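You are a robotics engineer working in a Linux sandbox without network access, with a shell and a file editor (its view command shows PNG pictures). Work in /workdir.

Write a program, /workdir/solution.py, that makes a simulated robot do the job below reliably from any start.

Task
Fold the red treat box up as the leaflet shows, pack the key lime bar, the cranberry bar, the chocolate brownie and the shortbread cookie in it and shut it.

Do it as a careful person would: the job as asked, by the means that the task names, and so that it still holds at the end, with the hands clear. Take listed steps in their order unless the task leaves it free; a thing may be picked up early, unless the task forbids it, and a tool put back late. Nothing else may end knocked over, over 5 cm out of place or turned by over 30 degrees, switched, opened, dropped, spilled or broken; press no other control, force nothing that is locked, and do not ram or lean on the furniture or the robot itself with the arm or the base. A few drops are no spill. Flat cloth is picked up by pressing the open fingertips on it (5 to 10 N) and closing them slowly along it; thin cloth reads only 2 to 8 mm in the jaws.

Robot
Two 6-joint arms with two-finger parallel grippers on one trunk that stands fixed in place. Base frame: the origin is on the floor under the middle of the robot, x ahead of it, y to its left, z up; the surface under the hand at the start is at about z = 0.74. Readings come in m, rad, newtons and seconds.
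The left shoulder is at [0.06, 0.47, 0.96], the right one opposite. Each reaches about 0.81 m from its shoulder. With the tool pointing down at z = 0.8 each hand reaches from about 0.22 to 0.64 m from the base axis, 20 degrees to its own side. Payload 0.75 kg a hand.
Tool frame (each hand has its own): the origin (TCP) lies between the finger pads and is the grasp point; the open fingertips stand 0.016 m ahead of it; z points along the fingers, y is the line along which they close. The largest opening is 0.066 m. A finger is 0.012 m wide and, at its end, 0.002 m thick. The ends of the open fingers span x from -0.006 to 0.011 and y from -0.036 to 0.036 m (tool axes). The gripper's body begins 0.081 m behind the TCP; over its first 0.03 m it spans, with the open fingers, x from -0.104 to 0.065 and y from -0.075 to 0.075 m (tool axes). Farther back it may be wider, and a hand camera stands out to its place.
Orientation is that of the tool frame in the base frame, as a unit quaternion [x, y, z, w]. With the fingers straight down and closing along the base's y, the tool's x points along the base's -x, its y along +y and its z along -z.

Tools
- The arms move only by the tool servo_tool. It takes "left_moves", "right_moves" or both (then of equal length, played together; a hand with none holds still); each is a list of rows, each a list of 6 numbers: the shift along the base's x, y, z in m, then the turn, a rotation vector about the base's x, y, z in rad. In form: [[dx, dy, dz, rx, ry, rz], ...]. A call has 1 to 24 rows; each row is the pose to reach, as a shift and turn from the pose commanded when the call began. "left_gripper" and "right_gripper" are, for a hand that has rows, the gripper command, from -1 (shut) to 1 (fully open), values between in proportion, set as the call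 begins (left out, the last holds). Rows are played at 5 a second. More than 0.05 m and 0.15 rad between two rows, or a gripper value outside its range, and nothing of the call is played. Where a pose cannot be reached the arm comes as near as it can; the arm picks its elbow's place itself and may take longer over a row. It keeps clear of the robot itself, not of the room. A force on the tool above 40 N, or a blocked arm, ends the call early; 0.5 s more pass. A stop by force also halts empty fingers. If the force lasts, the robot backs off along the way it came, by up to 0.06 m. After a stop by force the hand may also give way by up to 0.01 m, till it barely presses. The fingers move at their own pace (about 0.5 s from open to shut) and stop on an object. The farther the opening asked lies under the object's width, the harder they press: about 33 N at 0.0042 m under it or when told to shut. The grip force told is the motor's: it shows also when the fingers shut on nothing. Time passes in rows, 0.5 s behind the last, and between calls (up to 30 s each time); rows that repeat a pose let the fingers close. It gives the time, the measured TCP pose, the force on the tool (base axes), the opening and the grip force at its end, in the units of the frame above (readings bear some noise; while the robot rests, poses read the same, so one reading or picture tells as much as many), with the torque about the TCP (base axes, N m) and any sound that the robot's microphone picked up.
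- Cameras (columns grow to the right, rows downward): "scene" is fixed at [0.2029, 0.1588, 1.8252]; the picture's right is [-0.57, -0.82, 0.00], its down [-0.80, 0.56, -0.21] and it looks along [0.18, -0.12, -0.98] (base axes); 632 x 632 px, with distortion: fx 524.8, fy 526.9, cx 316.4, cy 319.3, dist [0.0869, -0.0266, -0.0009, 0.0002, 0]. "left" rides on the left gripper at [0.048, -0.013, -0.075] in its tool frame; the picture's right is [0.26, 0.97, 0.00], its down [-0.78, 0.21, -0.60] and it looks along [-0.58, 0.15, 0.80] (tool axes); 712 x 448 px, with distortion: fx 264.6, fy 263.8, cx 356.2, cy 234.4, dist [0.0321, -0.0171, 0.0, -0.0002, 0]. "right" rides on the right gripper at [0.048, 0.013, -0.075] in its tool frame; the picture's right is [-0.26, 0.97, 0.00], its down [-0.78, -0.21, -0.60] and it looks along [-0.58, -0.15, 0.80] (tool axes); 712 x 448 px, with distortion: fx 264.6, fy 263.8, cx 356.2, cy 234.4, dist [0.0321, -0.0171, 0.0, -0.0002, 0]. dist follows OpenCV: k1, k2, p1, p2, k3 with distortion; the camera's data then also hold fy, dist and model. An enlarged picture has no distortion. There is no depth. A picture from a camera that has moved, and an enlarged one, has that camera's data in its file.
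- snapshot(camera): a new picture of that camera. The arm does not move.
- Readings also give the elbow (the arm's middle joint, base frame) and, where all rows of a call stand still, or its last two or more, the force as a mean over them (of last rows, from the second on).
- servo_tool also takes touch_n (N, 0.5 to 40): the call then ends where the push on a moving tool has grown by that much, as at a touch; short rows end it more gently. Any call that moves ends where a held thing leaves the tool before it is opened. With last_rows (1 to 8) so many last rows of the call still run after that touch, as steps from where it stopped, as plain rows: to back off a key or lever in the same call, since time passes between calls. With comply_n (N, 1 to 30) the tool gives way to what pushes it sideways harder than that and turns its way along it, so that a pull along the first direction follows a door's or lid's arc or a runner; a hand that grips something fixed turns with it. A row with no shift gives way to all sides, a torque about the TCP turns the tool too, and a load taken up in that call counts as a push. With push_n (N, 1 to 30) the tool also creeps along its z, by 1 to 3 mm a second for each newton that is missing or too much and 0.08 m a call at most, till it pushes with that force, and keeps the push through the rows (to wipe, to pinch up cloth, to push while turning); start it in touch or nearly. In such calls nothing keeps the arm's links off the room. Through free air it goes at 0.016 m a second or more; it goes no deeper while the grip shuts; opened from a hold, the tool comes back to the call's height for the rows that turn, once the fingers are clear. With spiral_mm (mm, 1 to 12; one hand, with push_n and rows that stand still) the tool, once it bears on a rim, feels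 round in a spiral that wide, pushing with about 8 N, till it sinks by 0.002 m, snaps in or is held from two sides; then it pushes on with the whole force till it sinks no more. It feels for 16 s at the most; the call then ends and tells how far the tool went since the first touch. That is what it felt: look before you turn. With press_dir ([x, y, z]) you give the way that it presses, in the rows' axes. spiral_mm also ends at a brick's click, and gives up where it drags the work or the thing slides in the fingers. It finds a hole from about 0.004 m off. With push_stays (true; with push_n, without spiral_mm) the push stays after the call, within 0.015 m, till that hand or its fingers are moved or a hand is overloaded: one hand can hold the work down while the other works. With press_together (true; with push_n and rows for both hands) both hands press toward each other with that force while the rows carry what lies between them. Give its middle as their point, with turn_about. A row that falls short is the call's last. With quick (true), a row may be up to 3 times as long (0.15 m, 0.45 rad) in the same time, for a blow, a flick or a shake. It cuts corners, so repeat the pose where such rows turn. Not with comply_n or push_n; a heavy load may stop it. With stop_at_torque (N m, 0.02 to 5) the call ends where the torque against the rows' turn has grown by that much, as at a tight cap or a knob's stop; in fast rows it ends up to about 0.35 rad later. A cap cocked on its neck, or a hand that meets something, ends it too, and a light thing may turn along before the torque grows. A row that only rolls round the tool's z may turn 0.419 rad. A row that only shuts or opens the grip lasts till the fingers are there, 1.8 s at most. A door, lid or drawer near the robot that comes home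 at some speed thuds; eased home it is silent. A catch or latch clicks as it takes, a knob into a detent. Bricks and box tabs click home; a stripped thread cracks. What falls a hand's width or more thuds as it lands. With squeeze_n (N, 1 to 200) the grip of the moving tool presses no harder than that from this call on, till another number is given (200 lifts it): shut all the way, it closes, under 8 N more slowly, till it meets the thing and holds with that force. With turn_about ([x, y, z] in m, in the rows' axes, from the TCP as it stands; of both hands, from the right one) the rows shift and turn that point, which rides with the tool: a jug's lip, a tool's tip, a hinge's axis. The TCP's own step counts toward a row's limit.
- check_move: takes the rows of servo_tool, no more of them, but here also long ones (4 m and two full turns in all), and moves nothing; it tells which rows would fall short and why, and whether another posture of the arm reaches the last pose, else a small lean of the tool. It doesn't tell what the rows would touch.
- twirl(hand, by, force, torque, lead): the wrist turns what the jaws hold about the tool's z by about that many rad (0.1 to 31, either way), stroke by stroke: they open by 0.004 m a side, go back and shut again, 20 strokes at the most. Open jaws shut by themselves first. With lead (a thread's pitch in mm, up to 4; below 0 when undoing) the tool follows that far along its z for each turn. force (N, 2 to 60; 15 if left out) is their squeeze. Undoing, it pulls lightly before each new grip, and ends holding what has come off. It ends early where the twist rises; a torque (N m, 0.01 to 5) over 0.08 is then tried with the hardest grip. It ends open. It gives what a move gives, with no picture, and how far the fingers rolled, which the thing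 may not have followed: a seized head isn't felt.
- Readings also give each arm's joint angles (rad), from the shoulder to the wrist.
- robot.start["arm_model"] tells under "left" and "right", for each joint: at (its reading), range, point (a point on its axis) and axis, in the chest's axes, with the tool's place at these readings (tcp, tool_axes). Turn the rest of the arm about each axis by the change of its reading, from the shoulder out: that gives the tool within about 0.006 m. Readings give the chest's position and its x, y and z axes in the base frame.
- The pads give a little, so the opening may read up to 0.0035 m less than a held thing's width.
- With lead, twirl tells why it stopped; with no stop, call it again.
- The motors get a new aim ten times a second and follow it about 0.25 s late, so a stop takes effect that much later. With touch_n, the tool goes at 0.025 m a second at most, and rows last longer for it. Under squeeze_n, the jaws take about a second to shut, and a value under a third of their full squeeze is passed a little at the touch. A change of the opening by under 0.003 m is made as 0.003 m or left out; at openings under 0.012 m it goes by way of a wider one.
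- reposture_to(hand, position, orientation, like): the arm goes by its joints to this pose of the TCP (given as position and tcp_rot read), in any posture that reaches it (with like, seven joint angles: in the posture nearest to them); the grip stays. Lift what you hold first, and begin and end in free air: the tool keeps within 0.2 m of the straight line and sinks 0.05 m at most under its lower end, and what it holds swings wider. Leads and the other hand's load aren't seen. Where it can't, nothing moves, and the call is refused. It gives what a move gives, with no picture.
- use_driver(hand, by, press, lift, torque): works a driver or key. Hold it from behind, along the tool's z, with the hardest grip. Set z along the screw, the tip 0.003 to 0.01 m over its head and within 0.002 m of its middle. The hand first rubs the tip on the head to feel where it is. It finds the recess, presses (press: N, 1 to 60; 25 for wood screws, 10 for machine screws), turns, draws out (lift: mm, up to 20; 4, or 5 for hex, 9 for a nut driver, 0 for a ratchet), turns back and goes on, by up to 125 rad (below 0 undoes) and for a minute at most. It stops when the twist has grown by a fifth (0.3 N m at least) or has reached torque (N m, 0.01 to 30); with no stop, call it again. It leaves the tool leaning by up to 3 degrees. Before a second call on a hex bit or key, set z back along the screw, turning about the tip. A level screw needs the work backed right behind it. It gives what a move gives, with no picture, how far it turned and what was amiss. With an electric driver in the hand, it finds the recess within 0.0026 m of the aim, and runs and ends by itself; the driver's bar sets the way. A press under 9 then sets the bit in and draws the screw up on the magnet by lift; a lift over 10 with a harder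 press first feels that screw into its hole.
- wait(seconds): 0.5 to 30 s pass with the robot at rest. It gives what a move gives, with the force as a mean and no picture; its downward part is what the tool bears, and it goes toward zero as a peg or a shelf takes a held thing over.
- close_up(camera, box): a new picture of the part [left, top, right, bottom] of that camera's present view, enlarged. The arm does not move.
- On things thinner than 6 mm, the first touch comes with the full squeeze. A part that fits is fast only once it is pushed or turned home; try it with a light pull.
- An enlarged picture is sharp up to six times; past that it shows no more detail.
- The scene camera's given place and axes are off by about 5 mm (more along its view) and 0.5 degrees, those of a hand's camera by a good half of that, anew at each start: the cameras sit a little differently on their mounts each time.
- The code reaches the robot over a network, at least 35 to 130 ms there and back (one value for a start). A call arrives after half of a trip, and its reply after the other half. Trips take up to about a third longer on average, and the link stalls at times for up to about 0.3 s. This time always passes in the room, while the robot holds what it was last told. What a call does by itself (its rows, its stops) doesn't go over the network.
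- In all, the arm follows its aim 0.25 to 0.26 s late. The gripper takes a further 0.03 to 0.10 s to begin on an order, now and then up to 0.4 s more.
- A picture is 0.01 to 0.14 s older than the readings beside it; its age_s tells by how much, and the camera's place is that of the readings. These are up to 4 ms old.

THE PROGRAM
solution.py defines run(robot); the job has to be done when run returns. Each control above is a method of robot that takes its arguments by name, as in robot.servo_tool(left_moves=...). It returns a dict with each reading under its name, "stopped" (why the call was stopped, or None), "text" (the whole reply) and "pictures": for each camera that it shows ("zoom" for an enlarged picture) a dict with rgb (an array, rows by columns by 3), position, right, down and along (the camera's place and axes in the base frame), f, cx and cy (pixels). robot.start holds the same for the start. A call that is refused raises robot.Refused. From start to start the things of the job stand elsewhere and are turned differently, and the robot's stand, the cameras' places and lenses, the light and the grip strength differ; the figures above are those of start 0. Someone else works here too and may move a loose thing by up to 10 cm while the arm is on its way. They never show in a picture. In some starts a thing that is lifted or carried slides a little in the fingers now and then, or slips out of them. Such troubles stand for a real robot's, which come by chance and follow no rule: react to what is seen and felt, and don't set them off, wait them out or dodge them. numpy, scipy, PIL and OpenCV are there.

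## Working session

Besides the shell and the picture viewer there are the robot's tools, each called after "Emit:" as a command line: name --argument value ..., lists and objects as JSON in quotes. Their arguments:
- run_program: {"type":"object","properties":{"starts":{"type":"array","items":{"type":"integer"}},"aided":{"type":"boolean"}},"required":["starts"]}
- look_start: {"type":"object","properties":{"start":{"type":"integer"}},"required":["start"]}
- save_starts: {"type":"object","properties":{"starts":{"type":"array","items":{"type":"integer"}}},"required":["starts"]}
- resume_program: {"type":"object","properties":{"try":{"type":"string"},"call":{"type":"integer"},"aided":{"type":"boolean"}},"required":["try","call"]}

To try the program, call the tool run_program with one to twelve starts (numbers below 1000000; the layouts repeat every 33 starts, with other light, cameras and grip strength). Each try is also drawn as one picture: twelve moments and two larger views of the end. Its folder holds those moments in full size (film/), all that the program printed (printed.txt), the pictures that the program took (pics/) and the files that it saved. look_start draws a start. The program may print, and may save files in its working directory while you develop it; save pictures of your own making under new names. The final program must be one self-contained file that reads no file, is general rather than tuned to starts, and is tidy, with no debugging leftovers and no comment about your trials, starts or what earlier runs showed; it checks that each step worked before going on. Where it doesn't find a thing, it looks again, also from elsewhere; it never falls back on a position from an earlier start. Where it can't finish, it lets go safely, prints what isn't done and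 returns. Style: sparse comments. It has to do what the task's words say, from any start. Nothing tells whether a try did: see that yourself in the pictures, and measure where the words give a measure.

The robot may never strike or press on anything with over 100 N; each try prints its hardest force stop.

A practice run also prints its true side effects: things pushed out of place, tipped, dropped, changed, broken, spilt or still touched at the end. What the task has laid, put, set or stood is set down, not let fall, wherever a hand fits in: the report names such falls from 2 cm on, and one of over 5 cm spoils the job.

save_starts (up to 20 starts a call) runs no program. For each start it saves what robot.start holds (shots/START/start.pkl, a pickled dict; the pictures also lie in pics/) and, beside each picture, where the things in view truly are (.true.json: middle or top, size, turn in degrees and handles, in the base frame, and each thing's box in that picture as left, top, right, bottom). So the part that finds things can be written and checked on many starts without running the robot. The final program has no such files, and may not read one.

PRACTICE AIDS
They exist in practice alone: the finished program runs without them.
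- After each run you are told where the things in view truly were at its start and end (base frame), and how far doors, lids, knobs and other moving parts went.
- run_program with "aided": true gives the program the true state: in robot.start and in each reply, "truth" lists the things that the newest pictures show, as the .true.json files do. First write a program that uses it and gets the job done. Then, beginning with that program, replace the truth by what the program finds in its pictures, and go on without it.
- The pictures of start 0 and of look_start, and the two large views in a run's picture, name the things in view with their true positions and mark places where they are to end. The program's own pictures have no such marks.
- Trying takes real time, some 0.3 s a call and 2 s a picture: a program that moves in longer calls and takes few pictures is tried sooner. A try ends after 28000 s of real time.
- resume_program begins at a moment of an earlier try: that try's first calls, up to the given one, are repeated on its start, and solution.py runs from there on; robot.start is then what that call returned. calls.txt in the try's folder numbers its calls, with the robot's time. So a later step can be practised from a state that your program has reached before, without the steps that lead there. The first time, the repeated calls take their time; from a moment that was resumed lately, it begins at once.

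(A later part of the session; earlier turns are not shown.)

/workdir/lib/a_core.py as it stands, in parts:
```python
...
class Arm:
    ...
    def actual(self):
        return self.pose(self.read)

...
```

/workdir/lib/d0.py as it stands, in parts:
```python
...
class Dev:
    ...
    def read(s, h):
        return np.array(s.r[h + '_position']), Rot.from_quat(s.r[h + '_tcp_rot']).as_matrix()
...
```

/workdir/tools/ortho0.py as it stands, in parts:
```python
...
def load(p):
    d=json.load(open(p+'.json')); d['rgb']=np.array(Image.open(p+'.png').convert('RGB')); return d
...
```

```bash
cd /workdir; ls; ls runs exp lib tools; cat lib/a_core.py
```

```text
exp
lib
pics
runs
shots
solution.py
start0
tools
view
exp:
e1.py
e2.py
e3.py

lib:
a_core.py
d0.py
dev.py
k0.py

runs:
002_start0
003_start0
004_start13
005_start1
005_start13
005_start5
006_start13
007_start13
008_start13
009_start13

tools:
ctl.py
ctl2.py
ctl3.py
dry.py
fing.py
fit0.py
kin0.py
kin1.py
mont.py
ortho0.py
summ.py
"""Folds the red treat box, packs the four treats in it and shuts it."""
import cv2
import numpy as np
from scipy.optimize import least_squares
from scipy.spatial.transform import Rotation

UP = np.array([0.0, 0.0, 1.0])
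HANDS = ("left", "right")


class Trouble(Exception):
    """A step cannot be done."""


def unit(v):
    v = np.asarray(v, float)
    return v / np.linalg.norm(v)


def cross(a, b):
    return np.array([a[1] * b[2] - a[2] * b[1], a[2] * b[0] - a[0] * b[2], a[0] * b[1] - a[1] * b[0]])


def rot(v):
    return cv2.Rodrigues(np.asarray(v, float))[0]


def rotvec(R):
    w = np.array([R[2, 1] - R[1, 2], R[0, 2] - R[2, 0], R[1, 0] - R[0, 1]]) / 2
    sine, cosine = np.linalg.norm(w), (np.trace(R) - 1) / 2
    if cosine < -0.9:
        return Rotation.from_matrix(R).as_rotvec()
    return w * (np.arctan2(sine, cosine) / sine if sine > 1e-9 else 1.0)


def orthonormal(M):
    U, _, V = np.linalg.svd(M)
    return U @ V


def frame(z, y):
    """Tool axes with the fingers along z, closing as nearly along y as can be."""
    z = unit(z)
    y = unit(np.asarray(y, float) - z * np.dot(y, z))
    return np.column_stack([cross(y, z), y, z])


# ---------------------------------------------------------------- arms

TIP = np.array([0.005, 0.0, 0.0165])
JOINTS = [0, 1, 3, 4, 5, 6]
# Joint servos: stiffness, sag under the arm's weight, and the dead band of their friction.
STIFFNESS = np.array([120.0, 265.0, 227.0, 40.0, 120.0, 10.4])
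SAG = np.array([[0, 3.46, -2.65, -0.9, -2.3, 0], [0, 2.2, 4.22, 6.2, 13.4, 0]]) / 1000
BAND = np.array([[5.8, 3.35, 10.7, 5.2, 3.3, 7.4], [0, 1.48, -0.4, 4.0, -1.5, 0]]) / 1000


class Pose:
    """Place of the fingertips' middle, the tool's axes, and the force to press with."""

    def __init__(self, p, R, force=(0, 0, 0)):
        self.p, self.R, self.force = np.array(p, float), R, np.array(force, float)

    def shifted(self, by):
        return Pose(self.p + by, self.R, self.force)

    def pressing(self, force):
        return Pose(self.p, self.R, force)

    def toward(self, other, part):
        return Pose(self.p + (other.p - self.p) * part, rot(rotvec(other.R @ self.R.T) * part) @ self.R,
                    self.force + (other.force - self.force) * part)


class Arm:
    """Kinematics of one arm. True angles are the motors' readings plus `offsets`."""

    UPPER, CRANK, FORE, TOOL = 0.30586, 0.19611, 0.3, 0.1997

    def __init__(self, name, start):
        model = start["arm_model"][name]
        self.name = name
        self.range = np.array(model["range"])[JOINTS]
        self.shoulder = np.array(model["point"][1]) + np.round(start["chest position"], 3)
        self.sense = np.sign(model["axis"][0][2])
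        self.offsets, self.shift = np.zeros(6), np.zeros(3)
        self.side, self.force = np.zeros(6), np.zeros(3)
        self.update(start)
        self.aim, self.command = self.read, self.measured

    def chain(self, q):
        """TCP place and axes, and each joint's axis and a point on it."""
        waist = rot(UP * self.sense * q[0])
        fore = waist @ rot([0, q[1] + q[2], 0])
        rolled = fore @ rot(UP * self.sense * q[3])
        R = rolled @ rot([0, q[4], 0]) @ rot(UP * self.sense * q[5])
        elbow = self.shoulder + waist @ [np.sin(q[1] + self.CRANK), 0, np.cos(q[1] + self.CRANK)] * self.UPPER
        wrist = elbow + fore[:, 2] * self.FORE
        axes = np.array([UP * self.sense, waist[:, 1], waist[:, 1], fore[:, 2] * self.sense, rolled[:, 1],
                         R[:, 2] * self.sense])
        return wrist + R[:, 2] * self.TOOL, R, axes, np.array([self.shoulder] * 2 + [elbow] + [wrist] * 3)

    def pose(self, read):
        """True pose of the fingertips at these motor angles."""
        p, R = self.chain(read + self.offsets)[:2]
        return Pose(p + self.shift + R @ TIP, R)

    def solve(self, pose, near=None):
        """Motor angles for a true pose, with the wrist bent down or as in `near`; None if out of reach."""
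        wrist = pose.p - pose.R @ (TIP + UP * self.TOOL) - self.shift - self.shoulder
        cosine = (wrist @ wrist - self.UPPER ** 2 - self.FORE ** 2) / (2 * self.UPPER * self.FORE)
        if abs(cosine) > 0.995:
            return None
        bend, heading = np.arccos(cosine), np.arctan2(wrist[1], wrist[0])
        upper = np.arctan2(np.hypot(*wrist[:2]), wrist[2]) - np.arctan2(
            self.FORE * np.sin(bend), self.UPPER + self.FORE * cosine)
        M = rot([0, -upper - bend, 0]) @ rot(-UP * heading) @ pose.R
        options = [np.array([heading * self.sense, upper - self.CRANK, bend + self.CRANK,
                             np.arctan2(s * M[1, 2], s * M[0, 2]) * self.sense, s * np.arccos(min(M[2, 2], 1.0)),
                             np.arctan2(s * M[2, 1], -s * M[2, 0]) * self.sense]) - self.offsets for s in (1, -1)]
        q = options[0] if near is None else min(options, key=lambda option: abs(option - near).max())
        if near is not None and abs(q - near).max() > 0.9:
            return None
        return q if np.all(q > self.range[:, 0] + 0.05) and np.all(q < self.range[:, 1] - 0.05) else None

    def goal(self):
        return self.pose(self.aim).pressing(self.force)

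    def actual(self):
        return self.pose(self.read)

    def weight(self, q):
        """Torque of the arm's own weight on each joint."""
        p, R, axes, points = self.chain(q)
        masses = ((1, (points[1] + points[2]) / 2, 0.8), (2, (points[2] + points[4]) / 2, 0.75),
                  (5, p - R @ [0.01, 0, 0.11], 0.8))
        torque = np.zeros(6)
        for last, centre, mass in masses:
            torque[:last + 1] += (np.cross(axes, centre - points) @ UP)[:last + 1] * -9.81 * mass
        return torque

    def lead(self, q, side, force):
        """The TCP pose to command so that the soft joints come to rest at q, pressing with force."""
        weight = self.weight(q)
        p, R, axes, points = self.chain(q)
        load = np.cross(axes, p + R @ TIP - points) @ force
        aim = q - SAG[0] - SAG[1] * weight + side * (BAND[0] + BAND[1] * abs(weight)) + load / STIFFNESS
        return self.chain(np.clip(aim, self.range[:, 0] + 0.005, self.range[:, 1] - 0.005))[:2]

    def update(self, reply):
        self.opening = reply[self.name + "_gripper_width"]
        self.felt = np.array(reply[self.name + "_force"])
        self.measured = (np.array(reply[self.name + "_position"]),
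                         Rotation.from_quat(reply[self.name + "_tcp_rot"]).as_matrix())
        coarse = np.array(reply[self.name + "_joint angles"])[JOINTS]
        # The position reads finer than the angles do.
        p, _, axes, points = self.chain(coarse)
        self.read = coarse + np.linalg.pinv(np.cross(axes, p - points).T, 1e-3) @ (self.measured[0] - p)


class Body:
    """Moves both arms along true poses, making up for sag and friction."""

    def __init__(self, robot):
        self.robot = robot
        self.arms = {hand: Arm(hand, robot.start) for hand in HANDS}
        self.take(robot.start)

    def __getitem__(self, hand):
        return self.arms[hand]

    def take(self, reply):
        self.reply = reply
        for arm in self.arms.values():
            arm.update(reply)

    def anchor(self, hand, q):
        """Goes to q by the joints, after which the commanded pose is known exactly."""
        arm = self[hand]
        arm.side, arm.force = np.sign(q - arm.read) * (abs(q - arm.read) > 0.02), np.zeros(3)
        p, R = arm.lead(q, arm.side, arm.force)
        self.take(self.robot.reposture_to(hand=hand, position=p.tolist(), like=np.insert(q, 2, 0).tolist(),
                                          orientation=Rotation.from_matrix(R).as_quat().tolist()))
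        arm.aim, arm.command = q, (p, R)

    def trace(self, hand, legs, start=None):
        """Rows (angles, force) for straight legs, each a Pose or (Pose, metres a row)."""
        arm = self[hand]
        q, force = (arm.aim, arm.force) if start is None else start
        here, rows = arm.pose(q).pressing(force), []
        for leg in legs:
            to, step = leg if isinstance(leg, tuple) else (leg, 0.035)
            count = max(1, int(np.ceil(max(np.linalg.norm(to.p - here.p) / step,
                                           np.linalg.norm(rotvec(to.R @ here.R.T)) / min(0.12, step * 15),
                                           np.linalg.norm(to.force - here.force) / 6) - 0.01)))
            for i in range(1, count + 1):
                pose = here.toward(to, i / count)
                q = arm.solve(pose, q)
                if q is None:
                    raise Trouble(f"the {hand} hand cannot reach {np.round(pose.p, 3)}")
                rows.append((q, pose.force))
            here = to
        return rows

    def swing(self, hand, q, start=None):
        """Rows that go to q straight in joint space."""
        arm = self[hand]
        first = arm.aim if start is None else start
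        poses = [arm.pose(first + (q - first) * part) for part in np.linspace(0, 1, 9)]
        count = int(np.ceil(8 * max(max(np.linalg.norm(b.p - a.p) / 0.04, np.linalg.norm(rotvec(b.R @ a.R.T)) / 0.125)
                                    for a, b in zip(poses, poses[1:]))))
        count = max(count, int(abs(q - first).max() / 0.25) + 1)
        return [(first + (q - first) * i / count, np.zeros(3)) for i in range(1, count + 1)]

    def move(self, grip=None, **legs):
        return self.play({hand: self.trace(hand, way) for hand, way in legs.items()}, grip)

    def play(self, rows, grip=None, **options):
        """Plays rows of one or both arms; the shorter list waits at its end."""
        rows = dict(rows)
        for hand in grip or {}:
            options[hand + "_gripper"] = float(np.clip(grip[hand] / 0.033 - 1, -1, 1))
            rows.setdefault(hand, [(self[hand].aim, self[hand].force)])
        count = max(len(way) for way in rows.values())
        rows = {hand: way + way[-1:] * (count - len(way)) for hand, way in rows.items()}
        for first in range(0, count, 24):
            moves = {}
            for hand, way in rows.items():
                arm = self[hand]
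                origin, moves[hand + "_moves"] = arm.command, []
                for q, force in way[first:first + 24]:
                    arm.side = np.clip(arm.side + (q - arm.aim) / 0.002, -1, 1)
                    arm.aim, arm.force, arm.command = q, force, arm.lead(q, arm.side, force)
                    moves[hand + "_moves"].append(
                        np.r_[arm.command[0] - origin[0], rotvec(arm.command[1] @ origin[1].T)].tolist())
            self.take(self.robot.servo_tool(**moves, **options))
            options = {}
            if self.reply["stopped"]:
                for arm in self.arms.values():
                    arm.aim, arm.command, arm.force = arm.read, arm.measured, np.zeros(3)
                raise Trouble(self.reply["stopped"])
        return self.reply

    def look(self, camera, box=None):
        if box is None:
            return self.robot.snapshot(camera=camera)["pictures"][camera]
        return self.robot.close_up(camera=camera, box=[int(v) for v in box])["pictures"]["zoom"]
```

```bash
cd /workdir; cat lib/dev.py; cat exp/e3.py; cat tools/dry.py; cat tools/fit0.py; cat tools/mont.py
```

```text
# ---- dev only
import pickle, sys
np.set_printoptions(precision=4, suppress=True, linewidth=200)
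LOG = []
class Spy:
    def __init__(s, robot):
        s.robot = robot; s.start = robot.start; s.Refused = robot.Refused; s.n = 0; s.truth = robot.start.get('truth')
        LOG.append(('start', {}, robot.start))
    def __getattr__(s, name):
        def call(**kw):
            r = getattr(s.robot, name)(**kw); s.n += 1
            if r.get('truth'): s.truth = r['truth']
            LOG.append((name, kw, r)); return r
        return call
def save(): pickle.dump(LOG, open('log.pkl', 'wb'))
def short(n): return ''.join(w[0].upper()+w[1:2] for w in n.replace('red treat box','').split())
def angles(spy):
    return ' '.join(f"{short(t['name'])}={t['now']:.0f}" for t in spy.truth or [] if 'now' in t and abs(t['now']) > 0.9) + ' box ' + ' '.join(f"{t['centre']} {t['yaw']} tilt {t['tilt']}" for t in spy.truth or [] if t['name'] == 'red treat box')
def pix(pic, P):
    q = (np.asarray(P) - pic['position']) @ np.array([pic['right'], pic['down'], pic['along']]).T
    return np.array([pic['f'] * q[0] / q[2] + pic['cx'], pic['f'] * q[1] / q[2] + pic['cy']])
def zoom(b, P, size=0.3):
    sc = b.robot.start['pictures']['scene']; c = pix(sc, P); w = sc['f'] * size / 2 / np.linalg.norm(P - sc['position'])
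    return b.look('scene', [c[0]-w, c[1]-w, c[0]+w, c[1]+w])
def err(b, h): return f"{h[0]}err {((b[h].actual().p - b[h].goal().p) * 1000).round(1)} F {b[h].felt}"
def lean(arm, p, tilt, y):
    out = unit((p - arm.shoulder) * [1, 1, 0]); t = np.radians(tilt)
    return frame(out * np.sin(t) - UP * np.cos(t), y)
def run(robot):
    spy = Spy(robot); b = Body(spy)
    b['right'].offsets = np.radians([-0.25,0.37,-0.26,0.74,0.2,-3.77]); b['right'].shift = -np.array([0.1,1.1,-0.4])/1000
    b['left'].offsets = np.radians([0.52,-0.48,0.33,-1.83,-3.11,2.19]); b['left'].shift = -np.array([9.3,3.0,4.9])/1000
    Rb = rot(UP*np.radians(176.2)); pb = np.array([0.435,0.116,0.74]); B = lambda x,y,z: pb + Rb@[x/1000,y/1000,z/1000]
    loc = lambda: (Rb.T@(b['left'].actual().p-pb)*1000).round(1)
    def ang(n='red treat box right side'): return [t['now'] for t in spy.truth if t['name']==n][0]
    try:
        p = B(20,45,3); hold = Pose(p, lean(b['right'], p, 42, [-0.8,0.6,0]))
        b.anchor('right', b['right'].solve(hold.shifted(UP*0.08)))
        tl = lambda t: frame(-Rb[:,0]*np.sin(np.radians(t)) - UP*np.cos(np.radians(t)), Rb[:,0])
        Rl = tl(30)
        b.anchor('left', b['left'].solve(Pose(B(140,-40,80), Rl)))
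        b.move(right=[hold.shifted(UP*0.01),(hold,0.004), hold.pressing(-UP*6)], grip=dict(left=0,right=0))
        hold = hold.shifted([0.04,-0.04,0])
        b.move(right=[(hold.pressing(-UP*6),0.008)]); hold = b['right'].actual()
        b.move(right=[(hold.shifted(UP*0.01),0.004)]); b.move(right=[(hold,0.004), hold.pressing(-UP*22)]); zoom(b, B(40,0,0), 0.33); print(err(b,'right'), angles(spy))
        def upd():
            T = {t['name']: t for t in spy.truth}; return np.array(T['red treat box']['centre'])*[1,1,0]+UP*0.74, rot(UP*np.radians(T['red treat box']['yaw']))
        def P(x, z, F=(0,0,0)): return Pose(B(x,-30,z) - Rl[:,1]*0.033, Rl, F)
        loc = lambda: (Rb.T@(b['left'].actual().p + b['left'].actual().R[:,1]*0.033 - pb)*1000).round(1)
        def arc(a, r, F=(0,0,0)): a=np.radians(a); return P(86.5+r*np.cos(a), 1.5+z0+r*np.sin(a), F)
        b.move(grip=dict(left=0.066))
        for tilt, N in ((15,3),(15,6),(30,3),(30,6),(8,6),(15,9)):
            pb, Rb = upd(); Rl = tl(tilt); inw = -Rb[:,0]
            b.move(left=[P(142,12), (P(142,0),0.004), P(142,0,-UP*8)]); z0 = loc()[2]; print('--', tilt, N, loc(), b['left'].felt, angles(spy))
            b.move(left=[P(142,z0,-UP*2),(P(133,z0,-UP*2+inw*2),0.003), P(133,z0,-UP*2+inw*N)]); print(loc(), b['left'].felt, ang())
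            for dz in (3,6,12):
                b.move(left=[(P(133-dz*dz/94,z0+dz,inw*N),0.0015)]); print(dz, loc(), b['left'].felt, ang())
                if loc()[0] < 128 and ang() < 3: break
            if ang() > 8: break
            b.move(left=[P(135,20)])
        last=25
        if ang() > 8:
          for top in (45,80,110,140,165):
            b.move(left=[(arc(a,38),0.008) for a in range(last,top+1,5)]); zoom(b, B(60,0,0), 0.33); print(top, err(b,'left'), angles(spy))
            b.move(left=[(arc(a,38),0.008) for a in range(top,9,-10)]); print('  back', angles(spy)); last=15
          spy.wait(seconds=10); zoom(b, B(60,0,0), 0.33); print('  10 s', angles(spy))
    finally: save()
# kinematic dry run of solution.py on a saved start: catches bugs and reach errors
import sys,pickle,json,os,numpy as np
src=open('solution.py').read(); G={}; exec(compile(src,'solution.py','exec'),G)
from scipy.spatial.transform import Rotation as Rot
s=int(sys.argv[1]); st=pickle.load(open(f'shots/{s}/start.pkl','rb'))
th={}
for c in ('scene','left','right'):
    for t in json.load(open(f'shots/{s}/pics/000_{c}.true.json'))['things']: th.setdefault(t['name'],t)
st['truth']=list(th.values())
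class Fake:
    Refused=RuntimeError
    def __init__(s):
        s.start=st; s.r={k:v for k,v in st.items()}; s.r['pictures']={}; s.arms={h:G['Arm'](h,st) for h in ('left','right')}; s.cmd={h:a.measured for h,a in s.arms.items()}; s.q={h:a.read for h,a in s.arms.items()}
    def put(s,h,p,R,near):
        a=s.arms[h]; q=a.solve(G['Pose'](p+R@G['TIP'],R),near)
        if q is None: print('DRY: unreachable command',h,p); return
        s.cmd[h]=(p,R); s.q[h]=q; s.r[h+'_position']=list(p); s.r[h+'_tcp_rot']=list(Rot.from_matrix(R).as_quat()); s.r[h+'_joint angles']=list(np.insert(q,2,0))
    def reposture_to(s,hand,position,orientation,like=None):
        s.put(hand,np.array(position),Rot.from_quat(orientation).as_matrix(),np.delete(like,2)); s.r['clock']+=2; return dict(s.r)
    def servo_tool(s,**k):
        for h in s.arms:
            if h+'_moves' in k:
                p,R=s.cmd[h]; last=np.zeros(6)
                for row in np.array(k[h+'_moves']):
                    if np.linalg.norm(row[:3]-last[:3])>0.05 or np.linalg.norm(G['rotvec'](G['rot'](row[3:])@G['rot'](last[3:]).T))>0.15: print('DRY: row too long',h,row-last)
                    last=row; s.put(h,p+row[:3],G['rot'](row[3:])@R,s.q[h])
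                n=len(k[h+'_moves'])
            if h+'_gripper' in k: s.r[h+'_gripper_width']=(k[h+'_gripper']+1)*0.033
        s.r['clock']+=n*0.2+0.6; return dict(s.r)
    def wait(s,seconds): return dict(s.r)
    def snapshot(s,camera): return dict(pictures={camera:st['pictures'][camera]},truth=st['truth'])
    def close_up(s,camera,box): return dict(pictures={'zoom':st['pictures'][camera]},truth=st['truth'])
os.chdir('/tmp'); f=Fake(); G['run'](f); print('DRY done',round(f.r['clock']))
import sys; sys.path.insert(0,'lib')
from d0 import *
HALF=np.array([(0,321.3),(64.8,321.3),(76.6,283),(82.6,283),(82.7,275.3),(121.3,259),(121.3,179),(113.5,163.3),(105.6,151.3),(97,142),(89.5,137.3),(83,135.7),(82.6,130.3),(86.1,129.6),(89.5,132.7),(121.7,132.7),(131.9,112.3),(131.9,78.3),(133.7,78.1),(133.7,-78.1),(131.7,-78.3),(131.7,-117.5),(121.6,-137.1),(89.5,-137.1),(87.5,-129.8),(83.5,-130),(80.3,-181.3),(65.8,-181.3),(62.4,-184.4),(32.4,-184.4),(29.3,-181.3),(0,-181.3)])/1000
def samples(step=0.003):
    P=[];N=[]
    slot=np.array([(29,-77.2),(65.5,-77.2),(65.5,-72.4),(29,-72.4),(29,-77.2)])/1000
    for poly in (HALF,slot):
      for a,b in zip(poly[:-1],poly[1:]):
        L=np.linalg.norm(b-a)
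        if L<0.009: continue
        t=(b-a)/L; n=np.array([-t[1],t[0]])
        for s in np.linspace(0.003,L-0.003,max(1,int(L/step))):
            for m in (1,-1):
                P.append(np.r_[(a+t*s)*[m,1],0]); N.append(np.r_[n*[m,1],0])
    return np.array(P),np.array(N)
def project(pic,R,p,P):
    q=(P-p)@R; z=np.maximum(q[:,2],1e-3); x=q[:,0]/z; y=q[:,1]/z
    if 'dist' in pic:
        k1,k2,p1,p2,_=pic['dist']; r2=np.minimum(x*x+y*y,3.5); g=1+k1*r2+k2*r2*r2
        x,y=x*g+2*p1*x*y+p2*(r2+2*x*x), y*g+p1*(r2+2*y*y)+2*p2*x*y
    return np.c_[pic['f']*x+pic['cx'],pic.get('fy',pic['f'])*y+pic['cy']]
def campose(pic):
    R=np.column_stack([pic['right'],pic['down'],pic['along']]); U,_,V=np.linalg.svd(R); return U@V,np.array(pic['position'])
def fit(pic,Rb,pb,show=None):
    P0,N0=samples(); P0=P0@Rb.T+pb; N=N0@Rb.T
    R,p=campose(pic); im=cv2.GaussianBlur(pic['rgb'].astype('f4'),(0,0),0.8); H,W=im.shape[:2]
    for rad in (36,28,20,12,6,4,4):
        P=P0.copy(); P[:,2]=np.where(((p-P)*N).sum(1)>0,0.740,0.743)
        uv=project(pic,R,p,P); T=np.cross(N,[0,0,1]); t=project(pic,R,p,P+T*1e-4)-uv; t/=np.linalg.norm(t,axis=1)[:,None]+1e-12
        n=np.c_[-t[:,1],t[:,0]]; n*=np.sign(((project(pic,R,p,P+N*1e-4)-uv)*n).sum(1))[:,None]
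        s=np.arange(-rad-4,rad+4.1,0.5); g=(uv[:,None]+s[None,:,None]*n[:,None]).astype('f4')
        c=cv2.remap(im,g[...,0],g[...,1],cv2.INTER_LINEAR,borderValue=0)
        red=(c[...,0]-c[...,1])/(c[...,0]+c[...,1]+1); warm=(c[...,0]-c[...,2])/(c[...,0]+c[...,2]+1)
        f=c[...,0]-1.35*c[...,1]
        k=5; ok=(red[:,:-2*k]>0.28)&(red[:,2*k:]<0.28)&(warm[:,2*k:]>0.08)
        gr=np.where(ok,f[:,k-2:-k-2]-f[:,k+2:len(s)-k+2],0)*np.exp(-0.5*(s[k:-k]/rad)**2)
        j=gr.argmax(1); i=np.arange(len(j)); good=(gr[i,j]>6)&((P-p)@R[:,2]>0.02)&(uv[:,0]>5)&(uv[:,1]>5)&(uv[:,0]<W-5)&(uv[:,1]<H-5)
        win=np.clip(j[:,None]+k+np.arange(-4,5),1,len(s)-2); G=np.maximum(f[i[:,None],win-1]-f[i[:,None],win+1],0)**2+1e-9
        off=(G*s[win]).sum(1)/G.sum(1); tgt=uv+off[:,None]*n
        Pg,tg,ng=P[good],tgt[good],n[good]
        for it in range(6):
            res=lambda x:((project(pic,rot(x[3:])@R,p+x[:3],Pg)-tg)*ng).sum(1)
            r=res(np.zeros(6)); J=np.array([(res(e*1e-5)-r)/1e-5 for e in np.eye(6)]).T
            sc=max(0.5,rad/4*(1-it/8)); w=1/(1+(r/sc)**2)**(2 if it>2 else 1)
            A=J.T@(J*w[:,None])+np.diag([1/0.01**2]*3+[1/0.1**2]*3)*sc**2
            x=-np.linalg.solve(A,J.T@(w*r)); R=rot(x[3:])@R; p=p+x[:3]
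    r=res(np.zeros(6)); inl=abs(r)<1
    if show:
        o=pic['rgb'].copy()
        for u in project(pic,R,p,P): 
            if abs(u).max()<2000: cv2.circle(o,(int(u[0]+.5),int(u[1]+.5)),0,(0,255,0))
        cv2.imwrite(show,o[...,::-1])
    return R,p,inl.sum(),r[inl].std(),np.sqrt(np.diag(np.linalg.inv(A)))*0.3
if __name__=='__main__':
    L=pickle.load(open(sys.argv[1]+'/log.pkl','rb')); out=[]
    b=[t for t in L[0][1]['truth'] if t['name']=='red treat box'][0]
    pts={t['name']:t for k,e in L if k=='pic' for t in e['truth']}
    a=np.radians(float(sys.argv[2])); Rb=rot([0,0,a]); pb=np.array(b['centre'])
    for k,e in L:
        if k=='move': mv=e
        if k=='pic' and e['cam']!='scene':
            h=e['cam']; pic=e['pic']; R0,p0=campose(pic); R,p,n,sd,cov=fit(pic,Rb,pb,f'view/f{len(out):02d}.png')
            pr=np.array(mv['r'][h+'_position']); Rr=Rot.from_quat(mv['r'][h+'_tcp_rot']).as_matrix()
            dR=R@R0.T; pt=p+dR@(pr-p0)
            out.append(dict(h=h,R0=R0,p0=p0,R=R,p=p,n=n,sd=sd,cov=cov,pr=pr,Rr=Rr,q=np.array(mv['r'][h+'_joint angles']),cmd=mv['cmd'][h],F=mv['r'][h+'_force'],T=mv['r'][h+'_wrist_torque']))
            print(len(out)-1,h[0],n,round(sd,2),'dtcp',np.round((pt-pr)*1000,1),'drot',np.round(np.degrees(rotvec(dR)),1),'tool',np.round(np.degrees(Rr.T@rotvec(dR)),1),'rd-cmd',np.round((pr-mv['cmd'][h][0])*1000,1))
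    pickle.dump((out,L[0][1]['arm_model']),open(sys.argv[1]+'/fit.pkl','wb'))
import sys
from PIL import Image, ImageDraw
# mont.py out cols scale files...
out,cols,sc=sys.argv[1],int(sys.argv[2]),float(sys.argv[3]); fs=sys.argv[4:]
ims=[Image.open(f).convert('RGB') for f in fs]
ims=[i.resize((int(i.width*sc),int(i.height*sc)),Image.LANCZOS) for i in ims]
w=max(i.width for i in ims); h=max(i.height for i in ims)
W=Image.new('RGB',(w*cols,h*((len(ims)+cols-1)//cols)))
for k,i in enumerate(ims):
    ImageDraw.Draw(i).text((3,3),fs[k].split('/')[-1][:-4],fill='yellow'); W.paste(i,(w*(k%cols),h*(k//cols)))
W.save(out)
```

```bash
cd /workdir; ls runs/009_start13 runs/009_start13/* | head -60; ls shots/13/pics; cat shots/13/pics/000_scene.true.json | head -c 3000
```

```text
runs/009_start13/calls.txt
runs/009_start13/film.png
runs/009_start13/log.pkl
runs/009_start13/printed.txt
runs/009_start13/solution.py

runs/009_start13:
calls.txt
film
film.png
log.pkl
pics
printed.txt
solution.py

runs/009_start13/film:
00_0s.png
01_0s.png
02_0s.png
03_0s.png
04_0s.png
05_0s.png
06_3s.png
07_3s.png
08_3s.png
09_3s.png
10_3s.png
11_3s.png

runs/009_start13/pics:
000_left.json
000_left.png
000_right.json
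000_right.png
000_scene.json
000_scene.png
000_left.json
000_left.png
000_left.true.json
000_right.json
000_right.png
000_right.true.json
000_scene.json
000_scene.png
000_scene.true.json
{"time_s": 0.0, "things": [{"name": "red treat box", "centre": [0.435, 0.116, 0.741], "size": [0.173, 0.163, 0.003], "yaw": 176.0, "tilt": 0, "foot_top_z": [0.74, 0.743], "box": [216, 279, 336, 398]}, {"name": "key lime bar", "centre": [0.416, 0.394, 0.749], "size": [0.066, 0.04, 0.019], "yaw": 129.0, "tilt": 0, "foot_top_z": [0.74, 0.759], "box": [88, 299, 136, 339]}, {"name": "red treat box inside", "top": [0.435, 0.114, 0.743], "size": [0.146, 0.126], "yaw": 176.0}, {"name": "cranberry bar", "centre": [0.659, 0.356, 0.749], "size": [0.066, 0.04, 0.019], "yaw": 47.0, "tilt": 0, "foot_top_z": [0.74, 0.759], "box": [147, 173, 187, 216]}, {"name": "chocolate brownie", "centre": [0.645, 0.135, 0.749], "size": [0.048, 0.048, 0.019], "yaw": -11.0, "tilt": 0, "foot_top_z": [0.74, 0.759], "box": [271, 204, 305, 240]}, {"name": "shortbread cookie", "centre": [0.401, -0.267, 0.749], "size": [0.05, 0.05, 0.018], "yaw": -61.0, "tilt": 0, "foot_top_z": [0.74, 0.758], "box": [486, 380, 518, 411]}, {"name": "red treat box inner wall", "centre": [0.446, 0.276, 0.741], "handles": [[0.447, 0.291, 0.741]], "moves": "turns", "axis": [1.0, -0.07, 0.0], "pivot": [0.444, 0.252, 0.741], "now": 0.0, "shut_open": [90.0, 0.0], "box": [158, 269, 212, 365]}, {"name": "red treat box wall top", "centre": [0.444, 0.249, 0.741], "moves": "turns", "axis": [1.0, -0.07, 0.0], "pivot": [0.444, 0.245, 0.741], "now": -0.0, "shut_open": [90.0, 0.0], "box": [185, 273, 216, 366]}, {"name": "red treat box right back ear", "centre": [0.318, 0.018, 0.741], "handles": [[0.321, -0.002, 0.741]], "moves": "turns", "axis": [-1.0, 0.07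, 0.0], "pivot": [0.319, 0.045, 0.741], "now": 0.0, "shut_open": [90.0, 0.0], "box": [303, 399, 341, 429]}, {"name": "red treat box right lid wing", "centre": [0.321, -0.086, 0.741], "handles": [[0.307, -0.096, 0.741]], "moves": "turns", "axis": [0.07, 1.0, 0.0], "pivot": [0.34, -0.084, 0.741], "now": 0.0, "shut_open": [90.0, 0.0], "box": [344, 403, 420, 444]}, {"name": "red treat box front wall", "centre": [0.442, 0.222, 0.741], "moves": "turns", "axis": [1.0, -0.07, 0.0], "pivot": [0.441, 0.197, 0.741], "now": -0.0, "shut_open": [90.0, 0.0], "box": [187, 273, 244, 375]}, {"name": "red treat box right front ear", "centre": [0.332, 0.231, 0.741], "handles": [[0.338, 0.253, 0.741]], "moves": "turns", "axis": [1.0, -0.07, 0.0], "pivot": [0.33, 0.201, 0.741], "now": -0.0, "shut_open": [90.0, 0.0], "box": [177, 368, 217, 401]}, {"name": "red treat box lid", "centre": [0.422, -0.09, 0.741], "moves": "turns", "axis": [-1.0, 0.07, 0.0], "pivot": [0.427, -0.013, 0.741], "now": 0.0, "shut_open": [90.0, 0.0], "box": [340, 314, 451, 424]}, {"name": "red treat box back wall", "centre": [0.428, 0.011, 0.741], "moves": "turns", "axis": [-1.0, 0.07, 0.0], "pivot": [0.43, 0.035, 0.741], "now": -0.0, "shut_open": [90.0, 0.0], "box": [318, 301, 358, 404]}, {"name": "red treat box left front ear", "centre": [0.553, 0.216, 0.741], "handles": [[0.545, 0.239, 0.741]], "moves": "turns",
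```

View /workdir/start0/pics/000_scene.png

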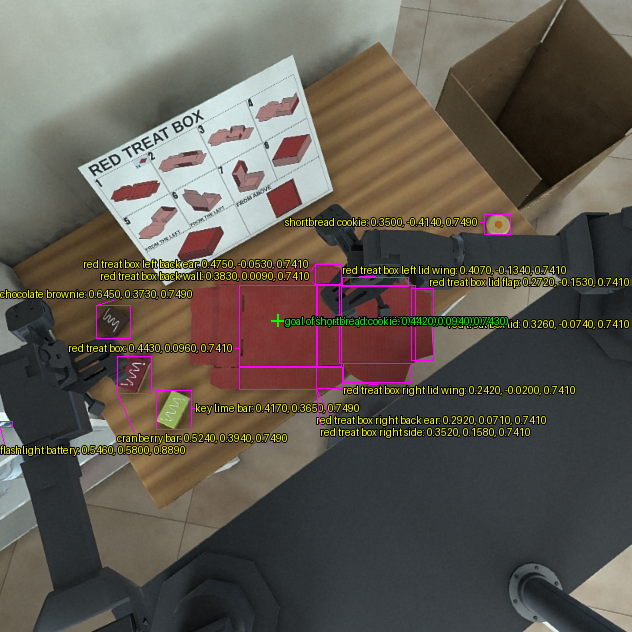

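```bash
cd /workdir; python3 - <<'E'
s=open('exp/e3.py').read()
s=s.replace("UP*np.cos(np.radians(t)), Rb[:,0])","UP*np.cos(np.radians(t)), -Rb[:,0])")
s=s.replace("B(x,-30,z) - Rl[:,1]*0.033","B(x,-30,z) + Rl[:,1]*0.033").replace("b['left'].actual().p + b['left'].actual().R[:,1]*0.033","b['left'].actual().p - b['left'].actual().R[:,1]*0.033")
open('exp/e3.py','w').write(s)
E
cat lib/a_core.py lib/dev.py exp/e3.py > solution.py; python3 tools/dry.py 13 | tail -30; python3 - <<'E'
import json
for t in json.load(open('/workdir/shots/13/pics/000_scene.true.json'))['things']:
    print(t['name'], t.get('handles'), t.get('centre'))
E
```

```text
rerr [-10.4 -15.6 -37. ] F [-0.5  1.  -0.3]  box [0.435, 0.116, 0.741] 176.0 tilt 0
-- 15 3 [140.2 -30.7  -2.2] [ 1.1 -0.2  0. ]  box [0.435, 0.116, 0.741] 176.0 tilt 0
[123.3 -27.4   2.9] [ 1.1 -0.2  0. ] -0.0
3 [118.8 -22.6  18. ] [ 1.1 -0.2  0. ] -0.0
-- 15 6 [147.6 -32.6  -5. ] [ 1.1 -0.2  0. ]  box [0.435, 0.116, 0.741] 176.0 tilt 0
[118.8 -28.1   1.7] [ 1.1 -0.2  0. ] -0.0
3 [114.2 -23.3  16.8] [ 1.1 -0.2  0. ] -0.0
-- 30 3 [147.1 -31.8  -4.7] [ 1.1 -0.2  0. ]  box [0.435, 0.116, 0.741] 176.0 tilt 0
[124.6 -26.9  -0.1] [ 1.1 -0.2  0. ] -0.0
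3 [120.6 -23.6  14.3] [ 1.1 -0.2  0. ] -0.0
-- 30 6 [147.1 -31.8  -4.7] [ 1.1 -0.2  0. ]  box [0.435, 0.116, 0.741] 176.0 tilt 0
[120.7 -27.7   1.4] [ 1.1 -0.2  0. ] -0.0
3 [116.7 -24.5  15.9] [ 1.1 -0.2  0. ] -0.0
-- 8 6 [139.9 -31.1  -2.3] [ 1.1 -0.2  0. ]  box [0.435, 0.116, 0.741] 176.0 tilt 0
[117.9 -28.4   4.4] [ 1.1 -0.2  0. ] -0.0
3 [113.1 -23.9  19.8] [ 1.1 -0.2  0. ] -0.0
-- 15 9 [147.6 -32.6  -5. ] [ 1.1 -0.2  0. ]  box [0.435, 0.116, 0.741] 176.0 tilt 0
[114.3 -28.8   3.3] [ 1.1 -0.2  0. ] -0.0
3 [109.7 -24.1  18.6] [ 1.1 -0.2  0. ] -0.0
DRY done 46
red treat box None [0.435, 0.116, 0.741]
key lime bar None [0.416, 0.394, 0.749]
red treat box inside None None
cranberry bar None [0.659, 0.356, 0.749]
chocolate brownie None [0.645, 0.135, 0.749]
shortbread cookie None [0.401, -0.267, 0.749]
red treat box inner wall [[0.447, 0.291, 0.741]] [0.446, 0.276, 0.741]
red treat box wall top None [0.444, 0.249, 0.741]
red treat box right back ear [[0.321, -0.002, 0.741]] [0.318, 0.018, 0.741]
red treat box right lid wing [[0.307, -0.096, 0.741]] [0.321, -0.086, 0.741]
red treat box front wall None [0.442, 0.222, 0.741]
red treat box right front ear [[0.338, 0.253, 0.741]] [0.332, 0.231, 0.741]
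red treat box lid None [0.422, -0.09, 0.741]
red treat box back wall None [0.428, 0.011, 0.741]
red treat box left front ear [[0.545, 0.239, 0.741]] [0.553, 0.216, 0.741]
red treat box right side None [0.325, 0.123, 0.741]
```

Emit:
run_program --starts '[13]' --aided true

```text
start 13: the program ran to its end; ended at 58 s after 40 calls; force stops 0; side effects: treat box is still touched; picture: runs/010_start13/film.png
truly, at the start (base frame, m): red treat box middle [0.435, 0.116, 0.741], turned 176.0 degrees; key lime bar middle [0.416, 0.394, 0.749], turned 129.0 degrees; red treat box inside top [0.435, 0.114, 0.743], turned 176.0 degrees; cranberry bar middle [0.659, 0.356, 0.749], turned 47.0 degrees; chocolate brownie middle [0.645, 0.135, 0.749], turned -11.0 degrees; shortbread cookie middle [0.401, -0.267, 0.749], turned -61.0 degrees; red treat box inner wall middle [0.446, 0.276, 0.741], turned to 0.0 degrees (shut 90.0, open 0.0); red treat box wall top middle [0.444, 0.249, 0.741], turned to -0.0 degrees (shut 90.0, open 0.0); red treat box right back ear middle [0.318, 0.018, 0.741], turned to 0.0 degrees (shut 90.0, open 0.0); red treat box right lid wing middle [0.321, -0.086, 0.741], turned to 0.0 degrees (shut 90.0, open 0.0); red treat box front wall middle [0.442, 0.222, 0.741], turned to -0.0 degrees (shut 90.0, open 0.0); red treat box right front ear middle [0.332, 0.231, 0.741], turned to -0.0 degrees (shut 90.0, open 0.0); red treat box lid middle [0.422, -0.09, 0.741], turned to 0.0 degrees (shut 90.0, open 0.0); red treat box back wall middle [0.428, 0.011, 0.741], turned to -0.0 degrees (shut 90.0, open 0.0); red treat box left front ear middle [0.553, 0.216, 0.741], turned to -0.0 degrees (shut 90.0, open 0.0);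 red treat box right side middle [0.325, 0.123, 0.741], turned to -0.0 degrees (shut 90.0, open 0.0)
truly, at the end (base frame, m): red treat box middle [0.465, 0.086, 0.741], turned 175.0 degrees; key lime bar middle [0.416, 0.394, 0.749], turned 129.0 degrees; red treat box inside top [0.465, 0.084, 0.743], turned 175.0 degrees; cranberry bar middle [0.659, 0.356, 0.749], turned 47.0 degrees; chocolate brownie middle [0.645, 0.135, 0.749], turned -11.0 degrees; shortbread cookie middle [0.401, -0.267, 0.749], turned -61.0 degrees; red treat box right side middle [0.355, 0.095, 0.742], turned to 0.5 degrees (shut 90.0, open 0.0); red treat box back wall middle [0.457, -0.02, 0.741], turned to 0.1 degrees (shut 90.0, open 0.0); red treat box right front ear middle [0.364, 0.202, 0.742], turned to 0.1 degrees (shut 90.0, open 0.0); red treat box right back ear middle [0.347, -0.01, 0.742], turned to 0.1 degrees (shut 90.0, open 0.0); red treat box left back ear middle [0.567, -0.028, 0.742], turned to 0.1 degrees (shut 90.0, open 0.0); red treat box left side middle [0.576, 0.077, 0.742], turned to 0.1 degrees (shut 90.0, open 0.0); red treat box front wall middle [0.474, 0.191, 0.742], turned to 0.2 degrees (shut 90.0, open 0.0); red treat box lid middle [0.449, -0.12, 0.742], turned to -0.1 degrees (shut 90.0, open 0.0); red treat box wall top middle [0.476, 0.219, 0.742], turned to 0.0 degrees (shut 90.0, open 0.0); red treat box right lid wing middle [0.348, -0.115, 0.742], turned to 0.0 degrees (shut 90.0, open 0.0)
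truly, parts that move: red treat box inner wall turns from 90 (shut) to 0 (open) degrees: 0 at the start, 0 to 0 on the way, 0 at the end; red treat box wall top turns from 90 (shut) to 0 (open) degrees: -0 at the start, -0 to -0 on the way, 0 at the end; red treat box right back ear turns from 90 (shut) to 0 (open) degrees: 0 at the start, 0 to 0.1 on the way, 0.1 at the end; red treat box right lid wing turns from 90 (shut) to 0 (open) degrees: 0 at the start, 0 to 0 on the way, 0 at the end; red treat box front wall turns from 90 (shut) to 0 (open) degrees: -0 at the start, -0 to 0.2 on the way, 0.2 at the end; red treat box right front ear turns from 90 (shut) to 0 (open) degrees: -0 at the start, -0 to 0.1 on the way, 0.1 at the end; red treat box lid turns from 90 (shut) to 0 (open) degrees: 0 at the start, -0.1 to 0 on the way, -0.1 at the end; red treat box back wall turns from 90 (shut) to 0 (open) degrees: -0 at the start, -0 to 0.2 on the way, 0.1 at the end
rerr [ 1.4  1.5 -0.4] F [-3.9 -7.6 24.2]  box [0.462, 0.087, 0.741] 177.0 tilt 0
-- 15 3 [142.2 -32.6  -2. ] [-2.6  2.9  9.5]  box [0.462, 0.087, 0.741] 177.0 tilt 0
[142.  -31.8  -2.3] [-15.4  11.3  11.9] 0.1
3 [127.9 -30.6   2.6] [ 0.1  0.3 -4.4] 0.1
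-- 15 6 [147.3 -34.8  -9. ] [ 1.4 -0.9  2.9]  box [0.462, 0.087, 0.741] 177.0 tilt 0
[143.4 -30.2 -12.3] [-17.8  12.    8. ] 0.1
3 [143.5 -30.2 -12.4] [-10.    1.3 -12. ] 0.1
6 [143.6 -30.2 -12.2] [-10.1   0.4 -14.6] 0.1
12 [143.8 -30.2  -9.9] [ -6.6  -3.7 -17.5] 0.1
-- 30 3 [146.6 -35.   -9.2] [-0.3  1.6  3.2]  box [0.462, 0.087, 0.741] 177.0 tilt 0
[143.1 -29.6 -12.4] [-14.5  12.5   9.7] 0.1
3 [143.3 -29.6 -12.5] [-7.1  0.2 -9.9] 0.1
6 [143.3 -29.6 -12.4] [ -7.6  -0.7 -13.4] 0.1
12 [143.5 -29.4  -8.3] [ -6.9  -1.1 -15.4] 0.1
-- 30 6 [143.2 -32.8  -2.3] [-1.   1.7 11.1]  box [0.462, 0.087, 0.741] 177.0 tilt 0
[142.8 -32.   -2.7] [-24.4  19.5  20.4] 0.1
3 [125.2 -33.7   3.3] [-0.3  0.  -4.3] 0.1
-- 8 6 [142.7 -32.2  -2.3] [-4.3  6.2 11.7]  box [0.462, 0.087, 0.741] 177.0 tilt 0
[141.7 -31.1  -2.3] [-15.4  10.9  13.1] 0.1
3 [133.  -31.1  -0.6] [-5.9  0.7 -4.7] 0.5
6 [132.8 -31.2   1.5] [-4.5  0.9 -7.1] 3.1
12 [120.2 -33.2  13.4] [ 1.2 -0.2 -4.1] 0.6
-- 15 9 [142.4 -31.9  -1.8] [-0.1  2.3 12.3]  box [0.463, 0.087, 0.741] 176.0 tilt 0
[131.9 -30.6  -1.1] [-12.2   6.6   3.4] 0.1
3 [131.4 -30.6  -0.8] [-4.6 -2.6 -6.3] 0.6
6 [131.1 -31.    2.7] [-4.8  0.1 -7.3] 5.0
12 [115.6 -34.2  15.9] [ 0.2 -0.8 -5.1] 0.5
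```

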